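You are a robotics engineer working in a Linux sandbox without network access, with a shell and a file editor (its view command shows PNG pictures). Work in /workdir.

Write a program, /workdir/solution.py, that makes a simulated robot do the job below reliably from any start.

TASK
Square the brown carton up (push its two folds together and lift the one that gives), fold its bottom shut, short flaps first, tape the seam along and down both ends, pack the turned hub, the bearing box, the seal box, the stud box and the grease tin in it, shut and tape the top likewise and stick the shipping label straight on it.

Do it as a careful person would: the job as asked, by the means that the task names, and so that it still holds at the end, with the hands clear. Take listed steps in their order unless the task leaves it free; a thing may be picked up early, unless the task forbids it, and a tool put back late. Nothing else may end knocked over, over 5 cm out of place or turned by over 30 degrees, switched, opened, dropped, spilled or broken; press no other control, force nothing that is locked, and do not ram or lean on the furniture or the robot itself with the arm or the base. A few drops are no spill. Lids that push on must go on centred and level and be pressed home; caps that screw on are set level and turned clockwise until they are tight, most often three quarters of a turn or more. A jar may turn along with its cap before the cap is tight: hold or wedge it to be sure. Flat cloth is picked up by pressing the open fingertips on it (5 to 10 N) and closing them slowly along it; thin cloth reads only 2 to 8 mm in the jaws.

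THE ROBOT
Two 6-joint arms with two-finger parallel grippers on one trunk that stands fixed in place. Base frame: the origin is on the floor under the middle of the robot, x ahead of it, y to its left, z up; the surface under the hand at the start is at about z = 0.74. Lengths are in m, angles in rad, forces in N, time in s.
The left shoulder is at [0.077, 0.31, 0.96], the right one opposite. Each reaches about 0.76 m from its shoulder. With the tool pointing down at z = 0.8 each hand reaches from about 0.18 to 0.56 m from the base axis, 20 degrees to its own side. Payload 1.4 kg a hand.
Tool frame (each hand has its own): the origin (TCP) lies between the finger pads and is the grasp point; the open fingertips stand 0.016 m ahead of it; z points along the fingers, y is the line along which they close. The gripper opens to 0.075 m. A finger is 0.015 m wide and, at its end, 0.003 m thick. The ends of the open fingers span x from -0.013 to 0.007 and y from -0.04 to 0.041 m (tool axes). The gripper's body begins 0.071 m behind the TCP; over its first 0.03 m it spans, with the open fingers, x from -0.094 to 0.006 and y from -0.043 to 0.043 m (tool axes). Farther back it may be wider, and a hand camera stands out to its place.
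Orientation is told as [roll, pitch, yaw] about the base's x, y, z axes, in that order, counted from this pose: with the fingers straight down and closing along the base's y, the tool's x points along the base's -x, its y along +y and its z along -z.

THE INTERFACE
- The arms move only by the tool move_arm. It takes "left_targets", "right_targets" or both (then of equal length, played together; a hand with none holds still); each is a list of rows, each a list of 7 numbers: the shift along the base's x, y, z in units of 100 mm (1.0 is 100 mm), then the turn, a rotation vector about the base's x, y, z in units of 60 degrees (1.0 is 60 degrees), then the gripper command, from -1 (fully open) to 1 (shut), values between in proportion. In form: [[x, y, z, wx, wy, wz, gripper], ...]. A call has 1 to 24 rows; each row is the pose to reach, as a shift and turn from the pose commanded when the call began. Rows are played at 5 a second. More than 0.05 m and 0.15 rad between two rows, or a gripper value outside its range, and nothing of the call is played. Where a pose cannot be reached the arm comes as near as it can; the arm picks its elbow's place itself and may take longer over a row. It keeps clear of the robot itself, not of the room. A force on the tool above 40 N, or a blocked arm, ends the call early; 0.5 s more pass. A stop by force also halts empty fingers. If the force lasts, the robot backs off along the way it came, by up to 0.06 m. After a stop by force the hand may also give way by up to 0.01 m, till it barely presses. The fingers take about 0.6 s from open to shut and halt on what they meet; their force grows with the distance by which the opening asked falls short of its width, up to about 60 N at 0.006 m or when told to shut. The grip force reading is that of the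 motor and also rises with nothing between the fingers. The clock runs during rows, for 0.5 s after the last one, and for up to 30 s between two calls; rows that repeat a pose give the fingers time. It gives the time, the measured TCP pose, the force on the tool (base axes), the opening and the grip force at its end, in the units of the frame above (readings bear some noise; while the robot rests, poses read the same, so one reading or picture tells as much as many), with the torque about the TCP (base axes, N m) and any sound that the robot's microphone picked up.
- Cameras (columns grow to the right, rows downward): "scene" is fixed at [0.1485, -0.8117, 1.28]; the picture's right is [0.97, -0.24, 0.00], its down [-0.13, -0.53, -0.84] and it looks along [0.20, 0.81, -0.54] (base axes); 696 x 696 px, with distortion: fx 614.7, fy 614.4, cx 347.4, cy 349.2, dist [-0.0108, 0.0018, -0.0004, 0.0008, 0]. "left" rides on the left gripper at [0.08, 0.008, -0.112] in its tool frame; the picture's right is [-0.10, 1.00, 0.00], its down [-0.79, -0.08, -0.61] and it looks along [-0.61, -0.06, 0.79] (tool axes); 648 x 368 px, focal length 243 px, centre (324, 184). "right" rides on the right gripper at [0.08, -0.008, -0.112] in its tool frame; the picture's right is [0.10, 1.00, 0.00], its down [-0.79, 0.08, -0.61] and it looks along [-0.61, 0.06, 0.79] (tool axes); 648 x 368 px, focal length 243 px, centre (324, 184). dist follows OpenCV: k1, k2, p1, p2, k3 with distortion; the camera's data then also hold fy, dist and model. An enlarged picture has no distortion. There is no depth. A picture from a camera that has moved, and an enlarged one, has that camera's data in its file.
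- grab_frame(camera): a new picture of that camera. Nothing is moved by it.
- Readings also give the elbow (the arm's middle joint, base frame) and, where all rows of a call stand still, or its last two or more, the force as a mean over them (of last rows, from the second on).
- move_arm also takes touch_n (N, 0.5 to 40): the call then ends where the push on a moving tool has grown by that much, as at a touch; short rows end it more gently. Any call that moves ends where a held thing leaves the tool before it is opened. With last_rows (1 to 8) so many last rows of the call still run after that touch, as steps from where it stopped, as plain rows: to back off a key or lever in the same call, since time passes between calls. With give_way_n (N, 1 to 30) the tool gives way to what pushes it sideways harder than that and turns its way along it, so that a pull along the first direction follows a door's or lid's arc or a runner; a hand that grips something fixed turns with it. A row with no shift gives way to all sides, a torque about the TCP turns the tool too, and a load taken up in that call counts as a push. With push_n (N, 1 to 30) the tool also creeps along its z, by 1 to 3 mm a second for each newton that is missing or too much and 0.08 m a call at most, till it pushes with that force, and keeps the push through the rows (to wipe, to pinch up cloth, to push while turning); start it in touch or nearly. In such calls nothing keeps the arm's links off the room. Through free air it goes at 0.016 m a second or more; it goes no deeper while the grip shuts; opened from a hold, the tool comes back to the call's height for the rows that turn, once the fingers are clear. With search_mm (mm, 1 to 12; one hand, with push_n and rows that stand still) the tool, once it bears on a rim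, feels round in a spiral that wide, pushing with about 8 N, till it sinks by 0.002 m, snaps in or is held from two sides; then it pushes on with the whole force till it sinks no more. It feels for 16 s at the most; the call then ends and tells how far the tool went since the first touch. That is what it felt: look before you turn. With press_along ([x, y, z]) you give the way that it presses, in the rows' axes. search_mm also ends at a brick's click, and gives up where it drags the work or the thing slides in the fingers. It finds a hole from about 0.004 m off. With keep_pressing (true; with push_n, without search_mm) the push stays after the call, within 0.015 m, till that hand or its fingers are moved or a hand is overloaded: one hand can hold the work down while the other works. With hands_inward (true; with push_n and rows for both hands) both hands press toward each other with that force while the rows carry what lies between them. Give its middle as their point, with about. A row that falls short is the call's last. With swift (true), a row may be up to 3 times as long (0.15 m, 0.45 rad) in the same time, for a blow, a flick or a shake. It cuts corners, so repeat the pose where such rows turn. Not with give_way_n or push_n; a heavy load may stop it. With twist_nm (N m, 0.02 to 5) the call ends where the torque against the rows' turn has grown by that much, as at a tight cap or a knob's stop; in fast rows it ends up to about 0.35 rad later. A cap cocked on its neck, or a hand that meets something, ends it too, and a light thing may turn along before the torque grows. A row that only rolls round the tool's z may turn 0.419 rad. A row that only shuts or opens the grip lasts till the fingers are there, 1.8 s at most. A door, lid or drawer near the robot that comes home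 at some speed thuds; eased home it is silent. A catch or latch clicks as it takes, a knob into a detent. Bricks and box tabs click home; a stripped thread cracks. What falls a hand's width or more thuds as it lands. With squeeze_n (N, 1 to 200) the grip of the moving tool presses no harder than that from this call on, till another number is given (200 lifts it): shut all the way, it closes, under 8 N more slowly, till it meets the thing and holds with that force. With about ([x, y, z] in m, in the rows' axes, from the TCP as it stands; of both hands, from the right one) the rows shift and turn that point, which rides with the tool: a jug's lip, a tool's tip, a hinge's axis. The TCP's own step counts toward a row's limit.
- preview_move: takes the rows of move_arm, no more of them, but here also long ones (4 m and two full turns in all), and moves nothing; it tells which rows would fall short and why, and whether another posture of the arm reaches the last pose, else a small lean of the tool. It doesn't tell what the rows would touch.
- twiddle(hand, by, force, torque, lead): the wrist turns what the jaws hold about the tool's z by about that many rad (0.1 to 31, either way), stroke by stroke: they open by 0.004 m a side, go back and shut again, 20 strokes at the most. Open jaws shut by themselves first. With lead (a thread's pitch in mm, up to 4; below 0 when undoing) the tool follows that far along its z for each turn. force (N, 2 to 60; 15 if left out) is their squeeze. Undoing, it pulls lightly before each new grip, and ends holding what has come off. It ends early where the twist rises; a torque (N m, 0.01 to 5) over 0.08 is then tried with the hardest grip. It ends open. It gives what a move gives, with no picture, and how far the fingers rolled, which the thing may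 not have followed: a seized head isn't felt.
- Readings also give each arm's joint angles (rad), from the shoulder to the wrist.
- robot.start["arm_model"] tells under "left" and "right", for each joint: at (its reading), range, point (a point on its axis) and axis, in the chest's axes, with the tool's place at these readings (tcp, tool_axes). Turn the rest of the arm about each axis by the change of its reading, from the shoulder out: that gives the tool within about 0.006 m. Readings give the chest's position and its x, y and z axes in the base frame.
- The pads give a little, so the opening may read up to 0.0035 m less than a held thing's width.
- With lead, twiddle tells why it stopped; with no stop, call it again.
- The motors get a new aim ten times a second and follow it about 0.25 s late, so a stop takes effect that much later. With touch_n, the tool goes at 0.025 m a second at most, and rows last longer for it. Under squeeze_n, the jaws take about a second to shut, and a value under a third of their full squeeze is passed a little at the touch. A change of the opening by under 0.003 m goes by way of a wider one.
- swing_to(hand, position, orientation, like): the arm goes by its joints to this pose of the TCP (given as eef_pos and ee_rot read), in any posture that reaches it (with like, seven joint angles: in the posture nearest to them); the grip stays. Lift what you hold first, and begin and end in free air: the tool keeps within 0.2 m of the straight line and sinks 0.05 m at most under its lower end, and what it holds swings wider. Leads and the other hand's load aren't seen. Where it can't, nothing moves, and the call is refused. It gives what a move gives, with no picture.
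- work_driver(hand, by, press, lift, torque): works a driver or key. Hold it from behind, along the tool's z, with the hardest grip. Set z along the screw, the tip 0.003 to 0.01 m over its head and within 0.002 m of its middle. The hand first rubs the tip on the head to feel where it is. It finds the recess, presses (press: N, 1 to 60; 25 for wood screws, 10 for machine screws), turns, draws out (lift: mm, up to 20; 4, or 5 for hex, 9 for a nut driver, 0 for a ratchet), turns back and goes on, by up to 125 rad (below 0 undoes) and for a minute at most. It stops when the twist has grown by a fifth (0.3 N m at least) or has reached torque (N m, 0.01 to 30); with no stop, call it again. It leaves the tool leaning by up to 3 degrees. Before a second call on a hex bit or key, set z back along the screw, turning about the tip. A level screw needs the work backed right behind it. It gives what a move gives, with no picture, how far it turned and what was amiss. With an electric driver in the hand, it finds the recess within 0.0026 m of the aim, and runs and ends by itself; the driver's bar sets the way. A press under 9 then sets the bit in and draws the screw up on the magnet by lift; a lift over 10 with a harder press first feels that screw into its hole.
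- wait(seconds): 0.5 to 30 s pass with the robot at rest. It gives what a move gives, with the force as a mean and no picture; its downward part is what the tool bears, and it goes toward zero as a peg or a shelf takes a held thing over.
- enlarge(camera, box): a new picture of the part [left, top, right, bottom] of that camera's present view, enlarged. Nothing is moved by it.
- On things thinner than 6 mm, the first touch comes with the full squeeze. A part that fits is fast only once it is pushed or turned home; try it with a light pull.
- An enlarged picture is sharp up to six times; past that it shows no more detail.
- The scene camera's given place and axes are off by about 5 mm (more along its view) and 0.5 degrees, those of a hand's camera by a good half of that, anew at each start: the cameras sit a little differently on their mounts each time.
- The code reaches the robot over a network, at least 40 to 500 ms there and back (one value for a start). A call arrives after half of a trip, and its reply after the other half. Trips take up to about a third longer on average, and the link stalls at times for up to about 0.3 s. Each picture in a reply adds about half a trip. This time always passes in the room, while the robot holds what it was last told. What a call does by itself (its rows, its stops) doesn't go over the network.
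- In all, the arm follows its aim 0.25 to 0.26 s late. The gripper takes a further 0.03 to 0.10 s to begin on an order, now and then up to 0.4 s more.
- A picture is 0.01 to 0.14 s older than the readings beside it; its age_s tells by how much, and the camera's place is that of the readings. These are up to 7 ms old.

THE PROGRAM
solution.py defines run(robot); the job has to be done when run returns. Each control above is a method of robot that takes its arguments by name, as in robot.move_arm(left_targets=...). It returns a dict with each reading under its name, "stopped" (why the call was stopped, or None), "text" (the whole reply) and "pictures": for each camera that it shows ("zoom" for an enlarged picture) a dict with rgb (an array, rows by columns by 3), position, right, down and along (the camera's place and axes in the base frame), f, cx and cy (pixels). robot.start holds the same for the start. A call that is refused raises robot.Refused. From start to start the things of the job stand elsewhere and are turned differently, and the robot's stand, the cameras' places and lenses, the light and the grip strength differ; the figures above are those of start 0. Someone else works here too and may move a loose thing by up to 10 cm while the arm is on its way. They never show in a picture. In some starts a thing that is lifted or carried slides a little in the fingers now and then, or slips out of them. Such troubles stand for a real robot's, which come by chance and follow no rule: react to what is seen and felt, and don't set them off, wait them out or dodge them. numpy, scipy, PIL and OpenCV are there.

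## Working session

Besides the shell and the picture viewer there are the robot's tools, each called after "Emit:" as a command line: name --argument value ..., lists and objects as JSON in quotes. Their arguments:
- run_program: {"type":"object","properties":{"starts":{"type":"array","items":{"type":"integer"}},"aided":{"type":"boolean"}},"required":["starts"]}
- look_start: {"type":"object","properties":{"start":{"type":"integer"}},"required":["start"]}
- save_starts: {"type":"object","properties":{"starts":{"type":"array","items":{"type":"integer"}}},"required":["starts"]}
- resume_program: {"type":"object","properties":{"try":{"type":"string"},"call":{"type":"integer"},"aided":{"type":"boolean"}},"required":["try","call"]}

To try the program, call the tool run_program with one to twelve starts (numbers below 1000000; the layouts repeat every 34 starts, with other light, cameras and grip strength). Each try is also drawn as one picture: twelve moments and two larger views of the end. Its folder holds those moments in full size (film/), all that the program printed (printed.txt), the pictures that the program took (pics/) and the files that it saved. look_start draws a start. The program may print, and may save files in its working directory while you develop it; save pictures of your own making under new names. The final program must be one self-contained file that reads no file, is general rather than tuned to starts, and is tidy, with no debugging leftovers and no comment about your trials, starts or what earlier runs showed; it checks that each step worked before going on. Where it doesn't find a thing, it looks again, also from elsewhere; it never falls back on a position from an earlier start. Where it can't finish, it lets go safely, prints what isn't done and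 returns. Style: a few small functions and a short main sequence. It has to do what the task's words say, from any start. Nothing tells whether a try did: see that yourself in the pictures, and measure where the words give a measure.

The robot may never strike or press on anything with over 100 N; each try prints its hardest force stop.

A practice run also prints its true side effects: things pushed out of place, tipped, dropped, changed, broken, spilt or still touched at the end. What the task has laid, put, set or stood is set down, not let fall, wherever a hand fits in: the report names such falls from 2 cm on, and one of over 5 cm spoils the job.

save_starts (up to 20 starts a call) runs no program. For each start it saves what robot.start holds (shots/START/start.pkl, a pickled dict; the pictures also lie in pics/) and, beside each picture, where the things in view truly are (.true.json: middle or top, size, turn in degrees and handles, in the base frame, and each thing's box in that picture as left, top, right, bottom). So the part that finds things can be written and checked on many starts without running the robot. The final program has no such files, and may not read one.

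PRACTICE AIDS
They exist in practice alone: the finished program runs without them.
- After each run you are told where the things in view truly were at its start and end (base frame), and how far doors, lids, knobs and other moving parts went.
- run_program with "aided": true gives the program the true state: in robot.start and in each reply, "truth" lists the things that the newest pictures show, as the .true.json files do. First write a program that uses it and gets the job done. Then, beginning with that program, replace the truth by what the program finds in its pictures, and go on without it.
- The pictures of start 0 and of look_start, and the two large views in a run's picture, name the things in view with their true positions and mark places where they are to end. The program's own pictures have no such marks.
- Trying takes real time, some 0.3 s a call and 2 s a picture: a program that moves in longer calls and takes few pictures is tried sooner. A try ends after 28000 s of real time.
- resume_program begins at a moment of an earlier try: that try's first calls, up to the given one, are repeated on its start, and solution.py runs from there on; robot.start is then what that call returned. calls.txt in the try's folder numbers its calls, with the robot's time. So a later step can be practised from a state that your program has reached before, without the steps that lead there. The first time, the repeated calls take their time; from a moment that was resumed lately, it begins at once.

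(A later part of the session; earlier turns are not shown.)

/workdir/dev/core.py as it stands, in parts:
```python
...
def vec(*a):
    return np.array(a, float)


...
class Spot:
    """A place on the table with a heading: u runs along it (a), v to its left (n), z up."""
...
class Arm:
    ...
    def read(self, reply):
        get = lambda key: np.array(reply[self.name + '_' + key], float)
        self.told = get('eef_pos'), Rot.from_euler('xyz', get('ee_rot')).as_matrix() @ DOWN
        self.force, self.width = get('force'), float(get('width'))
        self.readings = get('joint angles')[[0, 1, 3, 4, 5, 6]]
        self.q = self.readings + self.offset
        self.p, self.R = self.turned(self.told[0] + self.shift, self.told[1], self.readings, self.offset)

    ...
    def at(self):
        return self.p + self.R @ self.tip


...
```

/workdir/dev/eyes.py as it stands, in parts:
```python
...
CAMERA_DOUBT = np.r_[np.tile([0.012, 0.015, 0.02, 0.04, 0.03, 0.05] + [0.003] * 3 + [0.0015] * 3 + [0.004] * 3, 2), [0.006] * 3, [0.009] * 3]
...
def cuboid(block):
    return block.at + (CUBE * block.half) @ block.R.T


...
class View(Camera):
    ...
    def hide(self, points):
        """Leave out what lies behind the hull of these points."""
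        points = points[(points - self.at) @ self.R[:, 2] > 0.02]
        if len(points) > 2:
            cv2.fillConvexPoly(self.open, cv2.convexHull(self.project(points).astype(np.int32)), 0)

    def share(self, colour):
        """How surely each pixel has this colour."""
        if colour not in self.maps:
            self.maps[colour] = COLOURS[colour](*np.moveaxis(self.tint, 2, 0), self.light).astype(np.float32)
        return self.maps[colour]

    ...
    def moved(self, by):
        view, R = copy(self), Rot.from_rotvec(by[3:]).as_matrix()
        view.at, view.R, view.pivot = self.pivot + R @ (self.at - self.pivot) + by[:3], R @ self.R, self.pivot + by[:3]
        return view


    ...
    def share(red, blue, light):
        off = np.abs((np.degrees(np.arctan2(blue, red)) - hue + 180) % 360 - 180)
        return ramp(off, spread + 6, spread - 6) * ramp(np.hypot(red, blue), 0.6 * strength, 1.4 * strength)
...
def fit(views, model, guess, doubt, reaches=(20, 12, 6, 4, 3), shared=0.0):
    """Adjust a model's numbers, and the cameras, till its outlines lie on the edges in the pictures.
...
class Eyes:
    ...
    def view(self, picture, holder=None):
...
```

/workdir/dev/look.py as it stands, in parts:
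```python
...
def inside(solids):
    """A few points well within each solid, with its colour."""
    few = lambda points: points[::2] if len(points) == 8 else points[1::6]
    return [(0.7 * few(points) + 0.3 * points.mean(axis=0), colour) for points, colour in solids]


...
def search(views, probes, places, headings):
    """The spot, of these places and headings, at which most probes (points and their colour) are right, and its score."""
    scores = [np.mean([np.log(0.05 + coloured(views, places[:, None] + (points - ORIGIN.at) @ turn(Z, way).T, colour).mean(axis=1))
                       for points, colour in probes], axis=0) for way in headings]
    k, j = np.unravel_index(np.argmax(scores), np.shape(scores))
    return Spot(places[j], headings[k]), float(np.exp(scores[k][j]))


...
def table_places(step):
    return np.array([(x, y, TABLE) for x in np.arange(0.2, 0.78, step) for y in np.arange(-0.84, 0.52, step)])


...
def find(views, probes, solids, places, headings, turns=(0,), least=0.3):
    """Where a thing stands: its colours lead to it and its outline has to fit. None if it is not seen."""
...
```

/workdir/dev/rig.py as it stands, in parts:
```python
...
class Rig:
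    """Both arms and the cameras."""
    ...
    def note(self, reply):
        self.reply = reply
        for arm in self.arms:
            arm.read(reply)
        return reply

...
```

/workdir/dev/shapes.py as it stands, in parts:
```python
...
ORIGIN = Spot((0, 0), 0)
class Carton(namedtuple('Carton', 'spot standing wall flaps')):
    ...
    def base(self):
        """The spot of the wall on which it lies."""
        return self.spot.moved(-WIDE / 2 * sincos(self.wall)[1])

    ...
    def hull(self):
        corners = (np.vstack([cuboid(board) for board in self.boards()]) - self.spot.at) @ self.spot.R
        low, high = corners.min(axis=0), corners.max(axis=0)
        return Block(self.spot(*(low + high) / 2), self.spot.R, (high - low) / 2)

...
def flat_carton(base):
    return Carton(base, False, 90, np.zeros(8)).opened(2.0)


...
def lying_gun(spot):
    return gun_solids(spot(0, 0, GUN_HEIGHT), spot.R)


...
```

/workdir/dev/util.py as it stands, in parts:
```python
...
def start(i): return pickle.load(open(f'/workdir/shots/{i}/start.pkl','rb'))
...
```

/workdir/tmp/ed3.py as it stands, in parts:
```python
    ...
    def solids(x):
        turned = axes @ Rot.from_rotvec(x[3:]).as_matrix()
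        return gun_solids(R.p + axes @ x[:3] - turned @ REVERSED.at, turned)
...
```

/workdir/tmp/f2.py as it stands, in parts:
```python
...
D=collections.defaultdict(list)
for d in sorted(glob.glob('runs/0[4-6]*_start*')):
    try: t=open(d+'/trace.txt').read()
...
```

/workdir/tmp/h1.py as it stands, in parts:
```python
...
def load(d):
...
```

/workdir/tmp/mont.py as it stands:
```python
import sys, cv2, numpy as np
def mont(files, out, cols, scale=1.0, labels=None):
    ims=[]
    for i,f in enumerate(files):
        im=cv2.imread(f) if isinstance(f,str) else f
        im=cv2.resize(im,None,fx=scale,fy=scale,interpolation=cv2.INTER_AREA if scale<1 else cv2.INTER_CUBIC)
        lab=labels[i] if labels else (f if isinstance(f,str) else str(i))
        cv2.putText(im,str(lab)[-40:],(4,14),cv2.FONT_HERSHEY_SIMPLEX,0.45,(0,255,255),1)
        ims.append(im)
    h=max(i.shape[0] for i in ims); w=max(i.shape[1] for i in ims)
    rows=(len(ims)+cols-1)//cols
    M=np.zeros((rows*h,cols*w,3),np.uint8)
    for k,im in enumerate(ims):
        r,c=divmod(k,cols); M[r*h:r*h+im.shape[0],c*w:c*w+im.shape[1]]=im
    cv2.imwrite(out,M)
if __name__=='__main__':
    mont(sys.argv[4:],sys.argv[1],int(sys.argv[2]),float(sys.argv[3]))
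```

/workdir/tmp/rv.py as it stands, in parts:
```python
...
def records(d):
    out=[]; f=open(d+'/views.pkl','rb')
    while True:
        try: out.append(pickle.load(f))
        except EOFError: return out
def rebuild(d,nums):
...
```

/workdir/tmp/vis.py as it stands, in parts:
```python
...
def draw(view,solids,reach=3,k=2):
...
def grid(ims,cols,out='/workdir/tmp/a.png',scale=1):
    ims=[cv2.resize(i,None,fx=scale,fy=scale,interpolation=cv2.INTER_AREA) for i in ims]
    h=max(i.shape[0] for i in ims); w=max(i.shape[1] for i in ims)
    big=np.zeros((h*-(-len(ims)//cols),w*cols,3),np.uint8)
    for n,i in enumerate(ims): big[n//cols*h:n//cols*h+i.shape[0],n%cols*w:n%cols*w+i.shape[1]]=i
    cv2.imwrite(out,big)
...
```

```bash
cd /workdir; cat dev/eyes.py; cat dev/shapes.py
```

```text
TABLE_TINT = vec(-0.185, 0.225)
Fit = namedtuple('Fit', 'numbers spread quality errors moves')
CAMERA_DOUBT = np.r_[np.tile([0.012, 0.015, 0.02, 0.04, 0.03, 0.05] + [0.003] * 3 + [0.0015] * 3 + [0.004] * 3, 2), [0.006] * 3, [0.009] * 3]
CUBE = np.array([(x, y, z) for x in (-1, 1) for y in (-1, 1) for z in (-1, 1)], float)
BALL = np.array([v / np.linalg.norm(v) for v in np.mgrid[-1:2, -1:2, -1:2].reshape(3, -1).T if v.any()])
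FINGER = np.array([(0.008, -0.002, 0.019), (-0.012, -0.002, 0.019), (0.008, 0.005, 0.019), (0.008, -0.002, -0.07),
                   (0.008, 0.028, -0.05), (-0.075, -0.002, -0.065), (-0.075, 0.03, -0.065)])
PALM = Block(vec(-0.044, 0, -0.085), np.eye(3), vec(0.052, 0.056, 0.018))


def ramp(value, low, high):
    return np.clip((value - low) / (high - low), 0, 1)


def cuboid(block):
    return block.at + (CUBE * block.half) @ block.R.T


def drum(spot, radius, low, high, u=0.0, v=0.0):
    """The corners of an upright cylinder."""
    return np.array([spot(u + radius * c, v + radius * s, z) for s, c in map(sincos, range(0, 360, 20)) for z in (low, high)])


class View(Camera):
    """A picture sorted by colour, with the part that the robot leaves open and the ways its camera may be off."""

    def __init__(self, picture, pivot, basis, doubt):
        super().__init__(picture)
        self.pivot, self.basis, self.doubt = pivot, basis, np.repeat(doubt, 3)
        logs = np.log(cv2.GaussianBlur(self.rgb.astype(np.float32), (0, 0), 0.6) + 4)
        self.light, tint = logs.mean(axis=2), logs[..., ::2] - logs[..., 1:2]
        bluish = (np.abs(tint - TABLE_TINT) < 0.11).all(axis=2) & (self.light > 3.8)
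        if bluish.mean() > 0.02:
            tint = tint + TABLE_TINT - np.median(tint[bluish], axis=0)
        self.light -= np.median(self.light[bluish]) if bluish.mean() > 0.02 else 4.6
        self.tint, self.maps, self.open = tint, {}, np.pad(np.ones_like(self.light)[3:-3, 3:-3], 3)

    def hide(self, points):
        """Leave out what lies behind the hull of these points."""
        points = points[(points - self.at) @ self.R[:, 2] > 0.02]
        if len(points) > 2:
            cv2.fillConvexPoly(self.open, cv2.convexHull(self.project(points).astype(np.int32)), 0)

    def share(self, colour):
        """How surely each pixel has this colour."""
        if colour not in self.maps:
            self.maps[colour] = COLOURS[colour](*np.moveaxis(self.tint, 2, 0), self.light).astype(np.float32)
        return self.maps[colour]

    def sees(self, points):
        return sample(self.open, self.project(points)) * ((points - self.at) @ self.R[:, 2] > 0.03)

    def moved(self, by):
        view, R = copy(self), Rot.from_rotvec(by[3:]).as_matrix()
        view.at, view.R, view.pivot = self.pivot + R @ (self.at - self.pivot) + by[:3], R @ self.R, self.pivot + by[:3]
        return view


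def hued(hue, spread, strength):
    def share(red, blue, light):
        off = np.abs((np.degrees(np.arctan2(blue, red)) - hue + 180) % 360 - 180)
        return ramp(off, spread + 6, spread - 6) * ramp(np.hypot(red, blue), 0.6 * strength, 1.4 * strength)
    return share


def table_like(red, blue, light):
    return ramp(np.hypot(red - 1.1 * TABLE_TINT[0], blue - 1.1 * TABLE_TINT[1]), 0.24, 0.12)


COLOURS = {'brown': hued(-52, 22, 0.18), 'red': hued(-5, 20, 0.45), 'yellow': hued(-80, 10, 0.5),
           'green': hued(-145, 25, 0.3), 'blue': hued(130, 20, 0.58), 'table': table_like,
           'thing': lambda *pixel: 1 - table_like(*pixel),
           'white': lambda red, blue, light: ramp(np.hypot(red, blue), 0.22, 0.12) * ramp(light, 0.15, 0.5),
           'grey': lambda red, blue, light: ramp(np.hypot(red, blue), 0.2, 0.1) * ramp(light, -0.7, -0.4),
           'dark': lambda red, blue, light: ramp(light, -0.05, -0.4)}


def first_hits(eye, rays, hulls):
    """Which hull each ray meets first (-1 for none), and how far along it."""
    depths = np.full((len(hulls) + 1, len(rays)), 1e3)
    for k, hull in enumerate(hulls):
        slope = rays @ hull.equations[:, :3].T + 1e-12
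        depth = -(hull.equations @ np.r_[eye, 1]) / slope
        enter, leave = np.where(slope < 0, depth, 0).max(axis=1), np.where(slope > 0, depth, 1e3).min(axis=1)
        depths[k + 1] = np.where(np.maximum(enter, 0) < leave, enter, 2e3)
    return depths.argmin(axis=0) - 1, depths.min(axis=0)


def contour(view, solids, hulls, spacing=0.006):
    """Points on the visible outlines of solids: as mixes of all corners, with pixel, normal and what lies to each side."""
    corners = np.vstack([points for points, _ in solids])
    rows, first = [], 0
    for k, hull in enumerate(hulls):
        front = hull.equations @ np.r_[view.at, 1] > 0
        for face, side in zip(*np.nonzero(front[:, None] & ~front[hull.neighbors])):
            i, j = np.delete(hull.simplices[face], side) + first
            if np.cross(corners[i] - view.at, corners[j] - view.at) @ (hull.points.mean(axis=0) - view.at) < 0:
                i, j = j, i
            count = int(np.linalg.norm(corners[i] - corners[j]) / spacing + 0.3)
            rows += [(k, i, j, (step + 0.5) / count) for step in range(count)]
        first += len(hull.points)
    own, i, j, part = np.reshape(rows, (-1, 4)).T
    mix = np.eye(len(corners))[i.astype(int)] * (1 - part[:, None]) + np.eye(len(corners))[j.astype(int)] * part[:, None]
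    points = mix @ corners
    pixel = view.project(points)
    along = view.project(points + 0.01 * (corners[j.astype(int)] - corners[i.astype(int)])) - pixel
    normal = along[:, ::-1] * (1, -1) / (np.linalg.norm(along, axis=1, keepdims=True) + 1e-9)
    seen = view.sees(points) > 0.5
    if not seen.any():
        return mix[seen], pixel[seen], normal[seen], own[seen], own[seen]
    mix, pixel, normal, own = mix[seen], pixel[seen], normal[seen], own[seen]
    inner, near = first_hits(view.at, view.rays(pixel - 0.05 * normal), hulls)
    outer, far = first_hits(view.at, view.rays(pixel + 2.5 * normal), hulls)
    colours = np.array([colour for _, colour in solids] + ['none'])
    seen = (inner == own) & (far > near + np.where(colours[inner] == colours[outer], 0.012, -0.001))
    return mix[seen], pixel[seen], normal[seen], inner[seen], outer[seen]


def sample(image, pixels):
    return map_coordinates(image, (pixels[..., 1], pixels[..., 0]), order=1, mode='nearest', prefilter=False)


def find_edges(view, solids, hulls, reach):
    """For points on the outlines, where the picture has the edge that belongs there, and how clearly."""
    mix, pixel, normal, inner, outer = contour(view, solids, hulls)
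    if not len(mix):
        return mix, pixel, normal, np.zeros(0)
    steps = np.arange(-reach - 3, reach + 3.1, 0.5)
    lines = pixel[:, None] + steps[:, None] * normal[:, None]
    drop = lambda values: uniform_filter1d(values[:, :-6] - values[:, 6:], 5, axis=1)
    colours = np.array([colour for _, colour in solids] + ['none'])
    clear = 0.6 * ramp(np.abs(drop(sample(view.light, lines))), 0.03, 0.3) * (reach < 7)
    for colour in set(colours[inner]):
        outline = (colours[inner] == colour) & (colours[outer] != colour)
        if outline.any():
            clear[outline] = drop(sample(view.share(colour), lines[outline]))
    clear, steps = clear * sample(view.open, lines)[:, 3:-3], steps[3:-3]
    best = (clear * (1 - 0.35 * np.abs(steps / reach))).argmax(axis=1)
    peak = np.maximum(clear - 0.7 * clear[np.arange(len(best)), best, None], 0) * (np.abs(steps - steps[best, None]) < 2.6)
    offset = peak @ steps / (peak.sum(axis=1) + 1e-9)
    return mix, pixel + offset[:, None] * normal, normal, ramp(clear[np.arange(len(best)), best], 0.15, 0.6)


def fit(views, model, guess, doubt, reaches=(20, 12, 6, 4, 3), shared=0.0):
    """Adjust a model's numbers, and the cameras, till its outlines lie on the edges in the pictures.

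    Gives the numbers, their spread, the share of the outline that was found and the cameras' shared errors."""
    count = len(guess)
    lift = np.hstack([np.vstack([view.basis for view in views]) * shared,
                      np.diag(np.concatenate([view.doubt for view in views]))]).reshape(len(views), 6, -1)
    x = np.zeros(count + lift.shape[2])
    for reach in reaches:
        numbers, moves = guess + doubt * x[:count], lift @ x[count:]
        solids = model(numbers)
        hulls = [ConvexHull(points) for points, _ in solids]
        edges = [find_edges(view.moved(move), solids, hulls, reach) for view, move in zip(views, moves)]
        clear = np.concatenate([edge[3] for edge in edges])

        def misses(solids, moves):
            corners = np.vstack([points for points, _ in solids])
            return np.concatenate([((view.moved(move).project(mix @ corners) - found) * normal).sum(axis=1)
                                   for view, move, (mix, found, normal, _) in zip(views, moves, edges)])

        miss = misses(solids, moves)
        by_number = [(misses(model(numbers + step), moves) - miss) * 100 for step in np.diag(doubt) / 100]
        by_move = [(misses(solids, moves + step) - miss) * 1e4 for step in np.eye(6) / 1e4]
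        by_move = np.einsum('kn,nkj->jn', by_move, np.repeat(lift, [len(edge[3]) for edge in edges], axis=0))
        slope, step = np.vstack([*by_number, by_move]), np.zeros(len(x))
        for width in np.geomspace(reach, reach / 4, 6):
            weight = clear / (1 + ((miss + step @ slope) / width) ** 2) ** 2 / (2 + reach ** 2 / 4)
            spread = np.linalg.inv((slope * weight) @ slope.T + np.eye(len(x)))
            step = -spread @ ((slope * weight) @ miss + x)
        x = x + step
    slack = [max(2, 0.002 * view.K[0, 0] / np.linalg.norm(solids[0][0][0] - view.at)) for view in views]
    found = clear * (np.abs(miss + step @ slope) < np.repeat(slack, [len(edge[3]) for edge in edges]))
    return Fit(guess + doubt * x[:count], doubt * np.sqrt(np.diag(spread)[:count]), found.sum() / (len(found) + 10),
               shared * x[count:count + len(CAMERA_DOUBT)], lift @ x[count:])


class Eyes:
    """The three cameras, with what is known of their errors: each arm's joints and mount, and the fixed one's place."""

    def __init__(self, robot, arms):
        self.robot, self.arms, self.errors = robot, arms, np.zeros(len(CAMERA_DOUBT))
        self.usual = {arm: arm.levers(arm.solve(vec(0.38, arm.shoulder[1] / 2, 0.88), facing(0, 10))[0])[0] for arm in arms}
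        self.scene = Camera(robot.start['pictures']['scene'])

    def view(self, picture, holder=None):
        basis, at = np.zeros((6, len(self.errors))), np.array(picture['position'], float)
        if holder:
            (pivot, R), (shifts, turns), none = holder.told, holder.levers(holder.q), np.zeros((3, 3))
            first = 15 * self.arms.index(holder)
            basis[:, first:first + 15] = np.block([[shifts - self.usual[holder], np.eye(3), R, np.cross(R.T, pivot - at).T],
                                                   [turns, none, none, R]])
            view = View(picture, pivot, basis, vec(0.0015, 0.006) * (1 + 0.5 * holder.load[0] + 0.3 * np.linalg.norm(holder.aim.push)))
            for side in (1, -1):
                view.hide(pivot + (FINGER * (1, side, 1) + side * holder.width / 2 * Y) @ R.T)
            view.hide(pivot + cuboid(PALM) @ R.T)
        else:
            basis[:, 30:] = np.eye(6)
            view = View(picture, at, basis, (0.0005, 0.0005))
        view = view.moved(basis @ self.errors)
        for arm in self.arms:
            balls = arm.held if arm is holder else arm.balls(arm.q, jaws(arm.width))
            for ball in np.c_[arm.p + balls[:, :3] @ arm.R.T, balls[:, 3]] if arm is holder else balls:
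                view.hide(ball[:3] + 1.1 * ball[3] * BALL)
        return view

    def hand(self, arm):
        return self.view(self.robot.grab_frame(camera=arm.name)['pictures'][arm.name], arm)

    def fixed(self):
        return self.view(self.robot.grab_frame(camera='scene')['pictures']['scene'])

    def close_up(self, at, size=0.5):
        """The fixed camera's view of a place, enlarged."""
        whole = vec(*self.scene.rgb.shape[1::-1])
        half = np.minimum(whole / whole.max() * size / 2 * self.scene.K[0, 0] / np.linalg.norm(at - self.scene.at), whole / 2)
        middle = np.clip(self.scene.project(at), half, whole - half)
        box = [int(v) for v in (*(middle - half), *(middle + half))]
        return self.view(self.robot.enlarge(camera='scene', box=box)['pictures']['zoom'])

    def learn(self, errors, views):
        """Take over newly found errors; gives the views set right."""
        self.errors = self.errors + errors
        for k, arm in enumerate(self.arms):
            arm.offset = self.errors[15 * k:15 * k + 6]
            arm.shift = self.errors[15 * k + 6:15 * k + 9] - self.usual[arm] @ arm.offset
        return [view.moved(view.basis @ errors) for view in views]
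GOODS = {'turned hub': (0.052, 0.052, 0.03), 'bearing box': (0.052, 0.052, 0.02), 'seal box': (0.052, 0.052, 0.022),
         'stud box': (0.07, 0.042, 0.028), 'grease tin': (0.05, 0.05, 0.026)}
PAINT = {'stud box': 'yellow', 'seal box': 'green', 'bearing box': 'blue', 'grease tin': 'red', 'turned hub': 'grey'}
ROUND = ('turned hub', 'grease tin')
LONG, WIDE, HIGH, FLAP, BOARD = 0.21, 0.15, 0.092, 0.0755, 0.003
GUN_HEIGHT, LABEL_HEIGHT, LABEL_BERTH = 0.028, 0.075, 0.039
ORIGIN = Spot((0, 0), 0)


class Carton(namedtuple('Carton', 'spot standing wall flaps')):
    """Where the carton's middle is, whether it stands on an end, and the angles of its walls and flaps.

    The flaps go near, right, far, left: first those on top, or toward the robot while it lies, then the others."""

    def boards(self):
        sine, cosine = sincos(self.wall)
        long, short = LONG * X, WIDE * (cosine * X + sine * Z)
        corners = (0 * X, long, long + short, short) + 0.004 * max(cosine, 0) ** 2 * np.outer((0, 0, 1, 1), Z)
        boards = []
        for k, side in enumerate((long, short, -long, -short)):
            along, length, half = unit(side), np.linalg.norm(side), HIGH / 2 - 0.003 * (k % 2)
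            inward = np.cross(along, Y)
            middle = corners[k] + (side - long - short) / 2
            boards.append(Block(middle, np.c_[along, Y, inward], vec(length / 2 + BOARD / 2, half, BOARD / 2)))
            for end, angle in ((-Y, self.flaps[k]), (Y, self.flaps[k + 4])):
                out = sincos(angle)[1] * end + sincos(angle)[0] * inward
                boards.append(Block(middle + half * end + out * FLAP / 2, np.c_[along, out, np.cross(along, out)],
                                    vec(length / 2 - 0.002, FLAP / 2, BOARD / 2)))
        R, at = self.spot.R @ turn(X, -90 * self.standing), self.spot(0, 0, self.middle)
        return [Block(at + R @ board.at, R @ board.R, board.half) for board in boards]

    def solids(self):
        return [(cuboid(board), 'brown') for board in self.boards()]

    @property
    def middle(self):
        if not self.standing:
            return (WIDE * sincos(self.wall)[0] + BOARD) / 2
        return HIGH / 2 + (BOARD / 2 if self.flaps[4] > 45 else FLAP)

    @property
    def rim(self):
        return self.middle + HIGH / 2

    @property
    def base(self):
        """The spot of the wall on which it lies."""
        return self.spot.moved(-WIDE / 2 * sincos(self.wall)[1])

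    def opened(self, wall):
        return self._replace(spot=self.base.moved(WIDE / 2 * sincos(wall)[1]), wall=wall)

    def rolled(self, spot):
        return Carton(spot, not self.standing, 90, np.roll(self.flaps, 4 * self.standing))

    def hull(self):
        corners = (np.vstack([cuboid(board) for board in self.boards()]) - self.spot.at) @ self.spot.R
        low, high = corners.min(axis=0), corners.max(axis=0)
        return Block(self.spot(*(low + high) / 2), self.spot.R, (high - low) / 2)

    def variants(self):
        """The shapes that it may have taken."""
        if not self.standing:
            return [self.opened(wall) for wall in (2, 15, 45, 75, 110)]
        return [self.bent((1, 3), short).bent((0, 2), long)
                for short, long in ((-35, 0), (0, 0), (50, 0), (88, 0), (90, (0, 50)), (90, 50), (90, 90))]

    def bent(self, which, angle):
        flaps = self.flaps.copy()
        flaps[list(which)] = angle
        return self._replace(flaps=flaps)


def flat_carton(base):
    return Carton(base, False, 90, np.zeros(8)).opened(2.0)


def good_solids(name, spot):
    if name == 'grease tin':
        return [(drum(spot, 0.025, 0.016, 0.026), 'red')]
    if name == 'turned hub':
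        return [(drum(spot, 0.0265, 0.005, 0.009), 'thing'), (drum(spot, 0.0185, 0.009, 0.03), 'thing')]
    return [(cuboid(spot.block(GOODS[name])), 'thing')]


def gun_solids(at, R):
    """The tape gun with its middle at a point, its length along R's x and its roll's axis along R's z."""
    parts = [(drum(ORIGIN, 0.054, -0.022, 0.026, 0.037, 0.0085), 'brown'),
             (drum(ORIGIN, 0.036, 0.0262, 0.027, 0.037, 0.0085), 'red'),
             (drum(ORIGIN, 0.012, -0.023, 0.025, 0.1415, -0.0505), 'thing'),
             (cuboid(Block(ORIGIN(-0.09, -0.017, 0.001), ORIGIN.R, vec(0.063, 0.0095, 0.015))), 'red')]
    return [(at + (points - ORIGIN.at) @ R.T, colour) for points, colour in parts]


def lying_gun(spot):
    return gun_solids(spot(0, 0, GUN_HEIGHT), spot.R)


def label_solids(spot):
    """The label, and the feeder that it juts out of."""
    return [(cuboid(Block(spot(0, 0, LABEL_HEIGHT), spot.R, vec(0.05, 0.032, 0.0003))), 'white'),
            (cuboid(spot.block((0.108, 0.11, 0.073), 0.035)), 'thing')]
```

```bash
cd /workdir; d=runs/068_start244/pics; python3 tmp/mont.py tmp/m.png 2 0.9 $d/030_zoom.png $d/031_right.png $d/153_zoom.png $d/154_right.png; cat tmp/rv.py; cat tmp/vis.py; grep -n -E "^R " runs/068_start244/trace.txt | sed -n 8,16p
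```

```text
exec(open('/workdir/tmp/vis.py').read())
log=lambda *a:print(*a)
def records(d):
    out=[]; f=open(d+'/views.pkl','rb')
    while True:
        try: out.append(pickle.load(f))
        except EOFError: return out
def rebuild(d,nums):
    class Rb: start=pickle.load(open(d+'/start.pkl','rb'))
    rig=Rig(Rb); views=[]
    for name,pic,holder,reply,errors,held,c,T in records(d):
        if int(name.split('_')[0]) not in nums: continue
        rig.eyes.errors=0*errors; rig.eyes.learn(errors,[]); rig.note(reply)
        for a,h in zip(rig.arms,held): a.held=h
        pic=dict(pic,rgb=cv2.imread('%s/pics/%s.png'%(d,name))[:,:,::-1].copy())
        views.append(rig.eyes.view(pic,{'left':rig.left,'right':rig.right}.get(holder)))
        carton=c and Carton(Spot(c[0],c[1]),*c[2:])
    return rig,views,carton,T
import sys,pickle,os,json,time,glob
for f in ('core','eyes','rig','shapes','look','see'): exec(open('/workdir/dev/%s.py'%f).read())
np.set_printoptions(precision=3,suppress=True,linewidth=200)
def draw(view,solids,reach=3,k=2):
    im=cv2.resize(view.rgb[:,:,::-1],None,fx=k,fy=k,interpolation=cv2.INTER_CUBIC)
    hulls=[ConvexHull(p) for p,_ in solids]
    mix,pixel,normal,inner,outer=contour(view,solids,hulls)
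    _,found,_,clear=find_edges(view,solids,hulls,reach)
    for p,f,c in zip(pixel,found,clear):
        ok=c>.3 and np.linalg.norm(p-f)<1.5
        cv2.circle(im,tuple(int(v*8) for v in ((p+.5)*k-.5)),10,(0,255,0) if ok else (0,0,255),-1,cv2.LINE_AA,3)
    return im
def grid(ims,cols,out='/workdir/tmp/a.png',scale=1):
    ims=[cv2.resize(i,None,fx=scale,fy=scale,interpolation=cv2.INTER_AREA) for i in ims]
    h=max(i.shape[0] for i in ims); w=max(i.shape[1] for i in ims)
    big=np.zeros((h*-(-len(ims)//cols),w*cols,3),np.uint8)
    for n,i in enumerate(ims): big[n//cols*h:n//cols*h+i.shape[0],n%cols*w:n%cols*w+i.shape[1]]=i
    cv2.imwrite(out,big)
def loadpic(png):
    d=json.load(open(png[:-4]+'.json')); d['rgb']=cv2.imread(png)[:,:,::-1].copy(); return d
41:R t56 at 456,-597,845 e -2,0,-3 d 1,0,1 F -1,2,0 w75.0 c16/2 
46:R t59 at 280,-519,1038 e 0,1,-2 d 1,0,1 F -2,1,-3 w75.0 c15/3 
48:R t65 at 378,-422,1012 e -2,-2,2 d 0,0,0 F 0,1,0 w75.0 c17/3 
50:R t71 at 320,-300,992 e 0,0,2 d 0,0,0 F 2,-1,1 w75.0 c14/3 
53:R t80 at 319,-62,1031 e -1,-2,1 d 1,0,0 F -3,-2,-2 w75.0 c8/4 
54:R t84 at 359,-490,1062 e -1,0,2 d 0,0,0 F -1,2,0 w75.0 c17/3 
62:R t92 at 365,-494,1049 e -1,0,1 d 0,0,0 F 0,0,-1 w75.0 c16/3 
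66:R t97 at 487,-642,849 e 0,3,1 d 0,0,0 F -1,1,1 w75.0 c14/2 
72:R t101 at 475,-644,945 e 0,-1,5 d 0,-1,0 F -1,2,-1 w75.0 c18/3 
```

View /workdir/tmp/m.png

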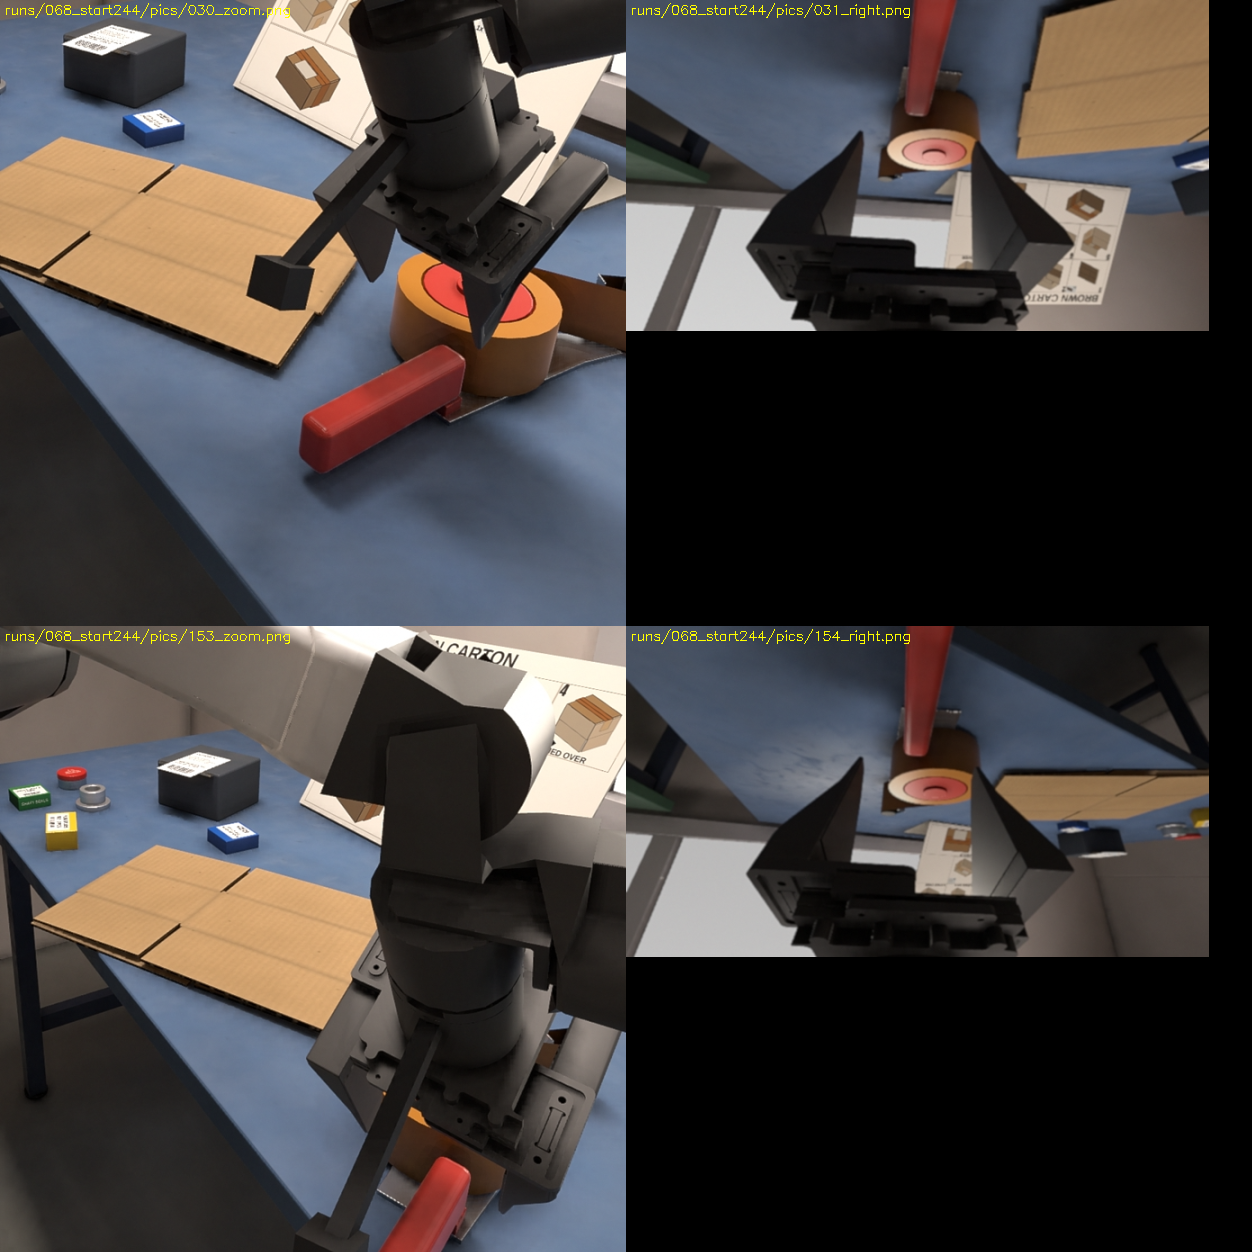

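```bash
cd /workdir; cat > tmp/f30.py <<'E'
exec(open('/workdir/tmp/rv.py').read())
d='runs/068_start244'
rig,views,c,T=rebuild(d,[30,31])
for v in views: v.hide(cuboid(c.hull()))
views[1].doubt[2]=.009
g=Spot((.552,-.621),4)
f=fit(views,lambda x: lying_gun(Spot(x,x[2])),vec(.552,-.621,4),vec(.02,.02,20),(10,6,4,3,3)); print(f.numbers,f.quality,f.moves)
f2=fit(views,lambda x: lying_gun(Spot(x,x[2])),vec(.552,-.621,4),vec(.02,.02,20),(24,16,10,6,4,3,3)); print(f2.numbers,f2.quality,f2.moves)
print(T['red tape gun'])
ims=[draw(v,lying_gun(g),k=1) for v in views]+[draw(v.moved(m),lying_gun(Spot(f2.numbers,f2.numbers[2])),k=1) for v,m in zip(views,f2.moves)]
ims+=[cv2.cvtColor(np.uint8(255*v.open*(.3+.7*v.share('red'))),cv2.COLOR_GRAY2BGR) for v in views]
grid(ims,2,scale=.7)
E
OMP_NUM_THREADS=1 python3 tmp/f30.py
```

```text
[ 0.548 -0.621  2.886] 0.21795495 [[ 0.    -0.     0.    -0.    -0.    -0.   ]
 [-0.     0.    -0.005  0.001  0.     0.   ]]
[ 0.548 -0.621  2.884] 0.21362169 [[ 0.    -0.     0.    -0.    -0.    -0.   ]
 [-0.     0.    -0.005  0.001  0.     0.   ]]
{'name': 'red tape gun', 'centre': [0.414, -0.685, 0.769], 'size': [0.307, 0.125, 0.058], 'yaw': 21.0, 'tilt': 0, 'foot_top_z': [0.74, 0.798], 'handles': [[0.332, -0.734, 0.769]]}
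```

View /workdir/tmp/a.png

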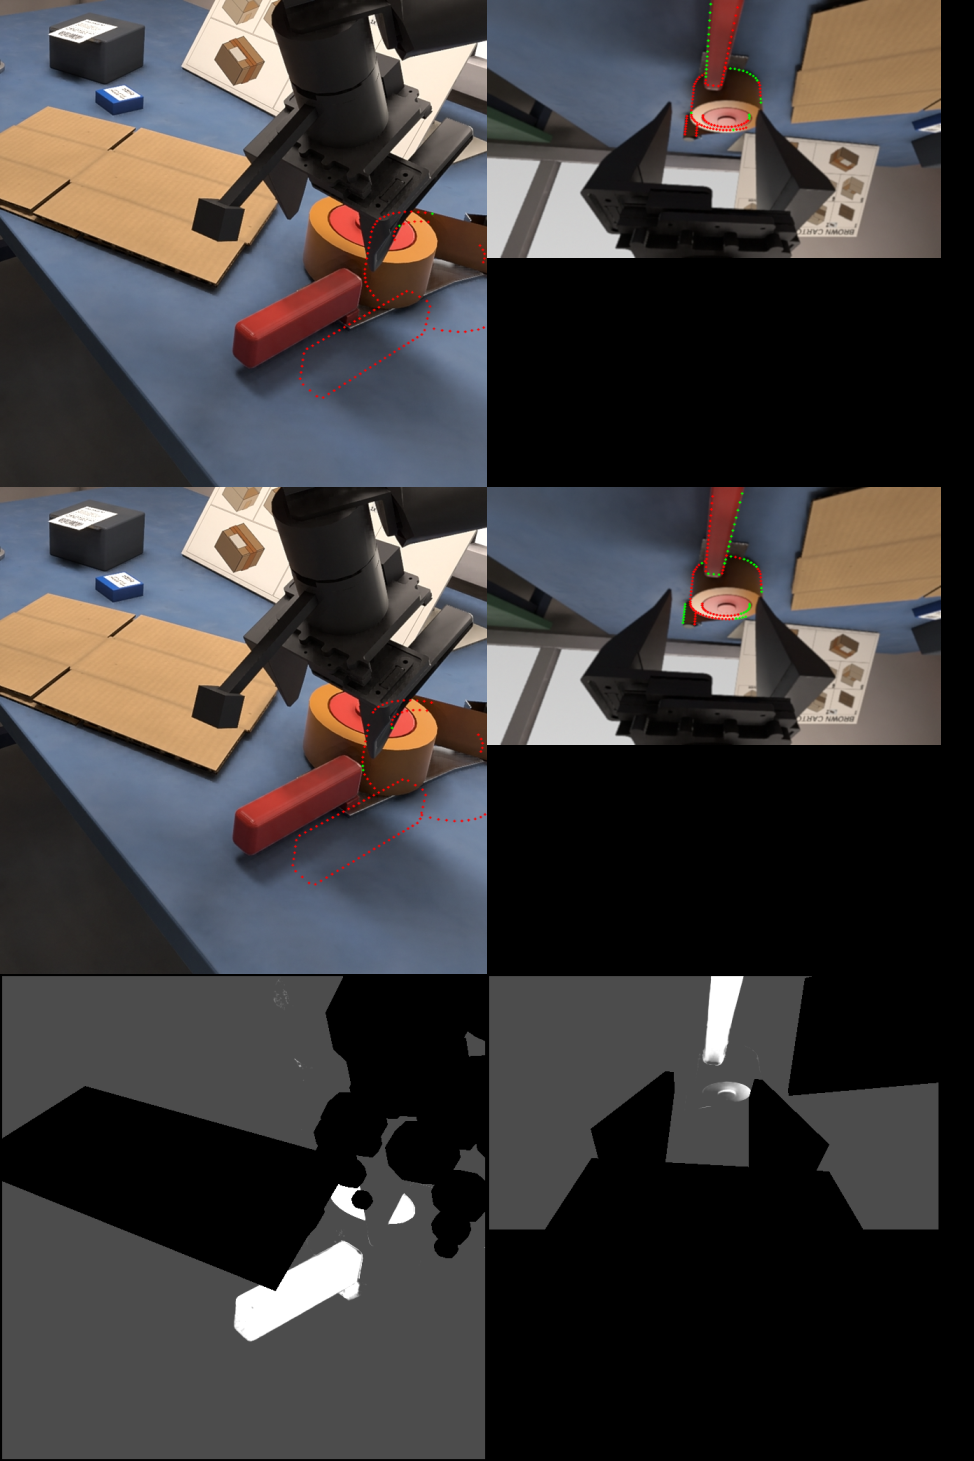

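```bash
cd /workdir; cat > tmp/f30.py <<'E'
exec(open('/workdir/tmp/rv.py').read())
d='runs/068_start244'
for r in records(d):
    if r[2] is None and int(r[0][:3])<80: print(r[0],r[4][30:],{k:np.round(v,3).tolist() for k,v in r[1].items() if k in('position','along','f','cx','cy','dist')})
rig,views,c,T=rebuild(d,[26,66,30,35])
g=Spot((.546,-.607),4)
ims=[draw(v,lying_gun(g)+c.solids(),k=1) for v in views]
grid(ims,2,scale=.8)
E
OMP_NUM_THREADS=1 python3 tmp/f30.py
```

```text
000_scene [0. 0. 0. 0. 0. 0.] {'position': [0.083, -0.921, 1.154], 'along': [0.448, 0.816, -0.366], 'f': 561.5, 'cx': 347.4, 'cy': 349.2, 'dist': [-0.011, 0.002, -0.0, 0.001, 0.0]}
026_scene [0. 0. 0. 0. 0. 0.] {'position': [0.083, -0.921, 1.154], 'along': [0.448, 0.816, -0.366], 'f': 561.5, 'cx': 347.4, 'cy': 349.2, 'dist': [-0.011, 0.002, -0.0, 0.001, 0.0]}
030_zoom [-0.011  0.015  0.001  0.014  0.005  0.027] {'position': [0.083, -0.921, 1.154], 'along': [0.448, 0.816, -0.366], 'f': 958.0, 'cx': 97.2, 'cy': 99.4}
035_zoom [-0.011  0.015  0.001  0.014  0.005  0.027] {'position': [0.083, -0.921, 1.154], 'along': [0.448, 0.816, -0.366], 'f': 1112.2, 'cx': 259.5, 'cy': 165.0}
040_zoom [-0.011  0.015  0.001  0.014  0.005  0.027] {'position': [0.083, -0.921, 1.154], 'along': [0.448, 0.816, -0.366], 'f': 965.1, 'cx': 92.8, 'cy': 95.0}
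066_scene [-0.011  0.015  0.001  0.014  0.005  0.027] {'position': [0.083, -0.921, 1.154], 'along': [0.448, 0.816, -0.366], 'f': 561.5, 'cx': 347.4, 'cy': 349.2, 'dist': [-0.011, 0.002, -0.0, 0.001, 0.0]}
070_zoom [-0.011  0.015  0.001  0.014  0.005  0.027] {'position': [0.083, -0.921, 1.154], 'along': [0.448, 0.816, -0.366], 'f': 1112.2, 'cx': 259.5, 'cy': 165.0}
074_zoom [-0.011  0.015  0.001  0.014  0.005  0.027] {'position': [0.083, -0.921, 1.154], 'along': [0.448, 0.816, -0.366], 'f': 960.4, 'cx': 95.8, 'cy': 97.9}
079_zoom [-0.011  0.015  0.001  0.014  0.005  0.027] {'position': [0.083, -0.921, 1.154], 'along': [0.448, 0.816, -0.366], 'f': 1112.2, 'cx': 257.5, 'cy': 165.0}
```

View /workdir/tmp/a.png

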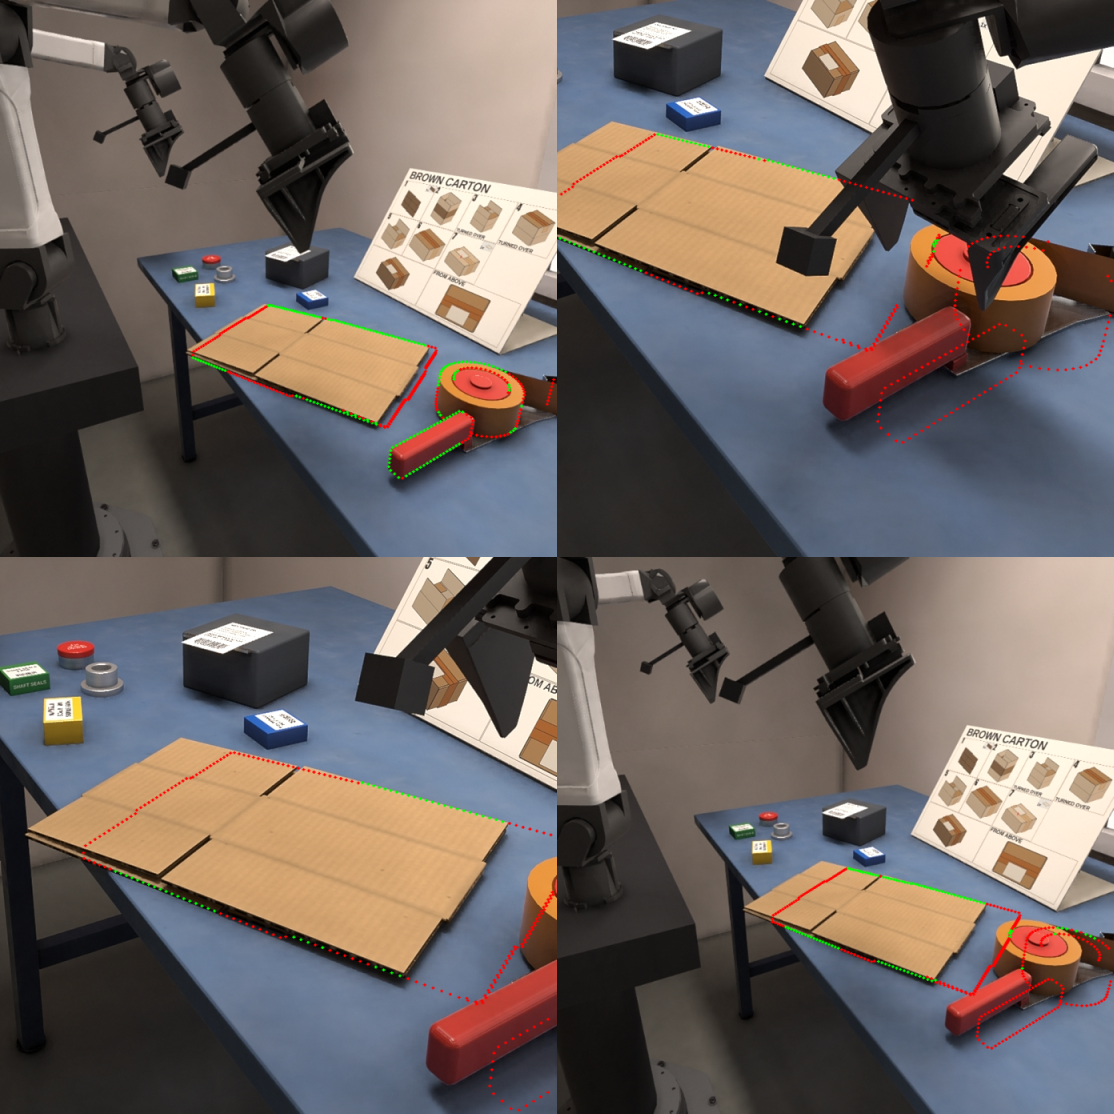

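```bash
cd /workdir; cat > tmp/f31.py <<'E'
exec(open('/workdir/tmp/rv.py').read())
seen=set()
for d in sorted(glob.glob('runs/0[4-6]*_start*'))[::-1]:
    s=d.split('start')[1]
    if s in seen or not os.path.exists(d+'/views.pkl') or not os.path.exists(d+'/pics/000_scene.png'): continue
    t=open(d+'/trace.txt').read()
    if not t.startswith(('L ','R ','flat')) or 'flat q' not in t: continue
    seen.add(s)
    f=open(d+'/views.pkl','rb')
    try:
        while True:
            r=pickle.load(f)
            if r[4].any(): break
    except EOFError: continue
    e=r[4]/CAMERA_DOUBT
    l=[x for x in t.split('\n') if x.startswith('##')][0]
    print(d[5:],t.split('flat q ')[1][:4],'scene %.1f L %.1f R %.1f'%((e[30:]**2).sum(),(e[:15]**2).sum(),(e[15:30]**2).sum()),l[l.find('err'):])
E
OMP_NUM_THREADS=1 python3 tmp/f31.py | sort -k4 -n -r | awk 'NR<=14 || NR%12==0'
```

```text
068_start244 0.82 scene 21.5 L 13.2 R 10.8 err 12,-4,-0 
062_start108 0.96 scene 10.5 L 10.4 R 5.2 err 5,0,-1 
063_start157 0.87 scene 9.9 L 3.3 R 6.2 err 1,1,-0 
064_start189 0.98 scene 8.3 L 15.2 R 4.6 err 5,1,-0 
065_start211 0.96 scene 8.0 L 14.6 R 6.0 err 4,4,-0 
064_start183 0.96 scene 8.0 L 3.5 R 5.6 err 3,-2,0 
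065_start212 0.98 scene 7.8 L 5.7 R 7.7 err 0,3,0 
067_start210 0.96 scene 7.3 L 14.3 R 12.4 err 6,0,-0 
062_start130 0.98 scene 7.2 L 6.2 R 3.6 err 0,4,-0 
064_start181 0.94 scene 6.2 L 5.8 R 2.6 err 4,3,-0 
062_start126 0.97 scene 6.0 L 6.6 R 8.2 err 1,5,0 
063_start138 0.88 scene 5.9 L 2.9 R 5.0 err 1,3,0 
067_start206 0.94 scene 5.7 L 5.8 R 5.0 err 5,5,0 
062_start106 0.92 scene 5.3 L 1.6 R 8.8 err 4,4,0 
068_start254 0.97 scene 4.2 L 2.1 R 3.6 err 2,-1,0 
050_start41 0.97 scene 3.1 L 5.0 R 3.4 err 3,1,-1 
068_start255 0.97 scene 2.2 L 3.7 R 4.1 err -1,-1,-0 
060_start85 0.99 scene 0.9 L 6.1 R 7.6 err 0,0,-1 
```

```bash
cd /workdir; cat > tmp/f32.py <<'E'
exec(open('/workdir/tmp/rv.py').read())
def first(d):
    out=[];f=open(d+'/views.pkl','rb')
    while True:
        r=pickle.load(f)
        if r[4].any(): return out
        out.append(r)
def views_of(d):
    class Rb: start=pickle.load(open(d+'/start.pkl','rb'))
    rig=Rig(Rb); views=[]
    rs=first(d)
    for k,(name,pic,holder,reply,errors,held,c,T) in enumerate(rs):
        rig.note(reply)
        if k<3: name='000_'+(holder or 'scene')
        views.append(rig.eyes.view(dict(pic,rgb=cv2.imread('%s/pics/%s.png'%(d,name))[:,:,::-1].copy()),{'left':rig.left,'right':rig.right}.get(holder)))
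    return views,rs[-1][-1]
flat=flat_carton(ORIGIN)._replace(spot=ORIGIN)
model=lambda x: flat._replace(spot=Spot(x,x[2])).solids()
def show(tag,f,T):
    e=f.errors/CAMERA_DOUBT; c=flat._replace(spot=Spot(f.numbers,f.numbers[2])); t=T['brown carton']
    print('  ',tag,f.numbers,'q%.2f'%f.quality,'scene %.1f L %.1f R %.1f'%((e[30:]**2).sum(),(e[:15]**2).sum(),(e[15:30]**2).sum()),((c.base(0,0)-t['centre'])@c.spot.R*1000)[:2].round())
for d in sys.argv[1:]:
    views,T=views_of('runs/'+d); print(d,len(views))
    spot,_=search(views,[(np.vstack([p for p,_ in inside(flat.solids())])[::2],'brown')],table_places(0.025),range(-135,-44,15))
    g=vec(*spot.at[:2],spot.heading); print('   start',g)
    R=(36, 26, 18, 12, 8, 5, 3, 3)
    t=time.time(); f=fit(views,model,g,vec(.03,.03,15),R,CAMERA_DOUBT); show('old',f,T); t=time.time()-t
    p=fit(views,model,g,vec(.03,.03,15),(60,45,36,26)); show('pre',p,T)
    show('new',fit(views,model,p.numbers,vec(.03,.03,15),R,CAMERA_DOUBT),T)
    show('two',fit(views,model,f.numbers,vec(.03,.03,15),R,CAMERA_DOUBT),T)
E
OMP_NUM_THREADS=1 python3 tmp/f32.py 068_start244 062_start108 063_start157 063_start138 064_start189
```

```text
068_start244 14
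   start [  0.525  -0.415 -60.   ]
   old [  0.469  -0.35  -62.278] q0.82 scene 21.5 L 13.2 R 10.8 [12. -4.]
   pre [  0.495  -0.39  -61.771] q0.25 scene 0.0 L 0.0 R 0.0 [59. -1.]
   new [  0.467  -0.345 -62.222] q0.93 scene 3.3 L 16.6 R 6.7 [ 6. -3.]
   two [  0.467  -0.345 -62.219] q0.93 scene 3.2 L 16.9 R 6.6 [ 6. -3.]
062_start108 12
   start [  0.525  -0.415 -60.   ]
   old [  0.469  -0.344 -62.584] q0.96 scene 10.7 L 10.0 R 5.4 [ 6. -0.]
   pre [  0.466  -0.334 -61.102] q0.28 scene 0.0 L 0.0 R 0.0 [-5. -0.]
   new [  0.469  -0.344 -62.58 ] q0.96 scene 10.5 L 10.3 R 5.2 [ 5. -0.]
   two [  0.469  -0.344 -62.583] q0.96 scene 10.6 L 10.3 R 5.2 [ 6. -0.]
063_start157 14
   start [  0.425  -0.315 -90.   ]
   old [  0.426  -0.275 -76.294] q0.87 scene 9.8 L 3.3 R 6.3 [1. 1.]
   pre [  0.421  -0.283 -74.82 ] q0.22 scene 0.0 L 0.0 R 0.0 [ 7. -7.]
   new [  0.426  -0.275 -76.283] q0.87 scene 10.0 L 3.3 R 6.1 [1. 1.]
   two [  0.426  -0.275 -76.279] q0.87 scene 10.0 L 3.3 R 6.1 [0. 1.]
063_start138 14
   start [  0.525  -0.29  -75.   ]
   old [  0.512  -0.288 -76.498] q0.88 scene 5.8 L 2.9 R 5.0 [1. 4.]
   pre [  0.508  -0.292 -76.716] q0.40 scene 0.0 L 0.0 R 0.0 [ 4. -1.]
   new [  0.512  -0.288 -76.508] q0.88 scene 5.8 L 2.9 R 5.0 [1. 4.]
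   two [  0.512  -0.288 -76.505] q0.88 scene 5.8 L 2.9 R 5.0 [1. 4.]
064_start189 14
   start [  0.425  -0.265 -90.   ]
   old [  0.4    -0.255 -90.485] q0.98 scene 8.2 L 15.3 R 4.5 [5. 1.]
   pre [  0.403  -0.248 -88.983] q0.31 scene 0.0 L 0.0 R 0.0 [-2.  1.]
   new [  0.4    -0.255 -90.486] q0.98 scene 8.2 L 15.5 R 4.4 [5. 1.]
   two [  0.4    -0.255 -90.488] q0.98 scene 8.2 L 15.4 R 4.4 [5. 1.]
```

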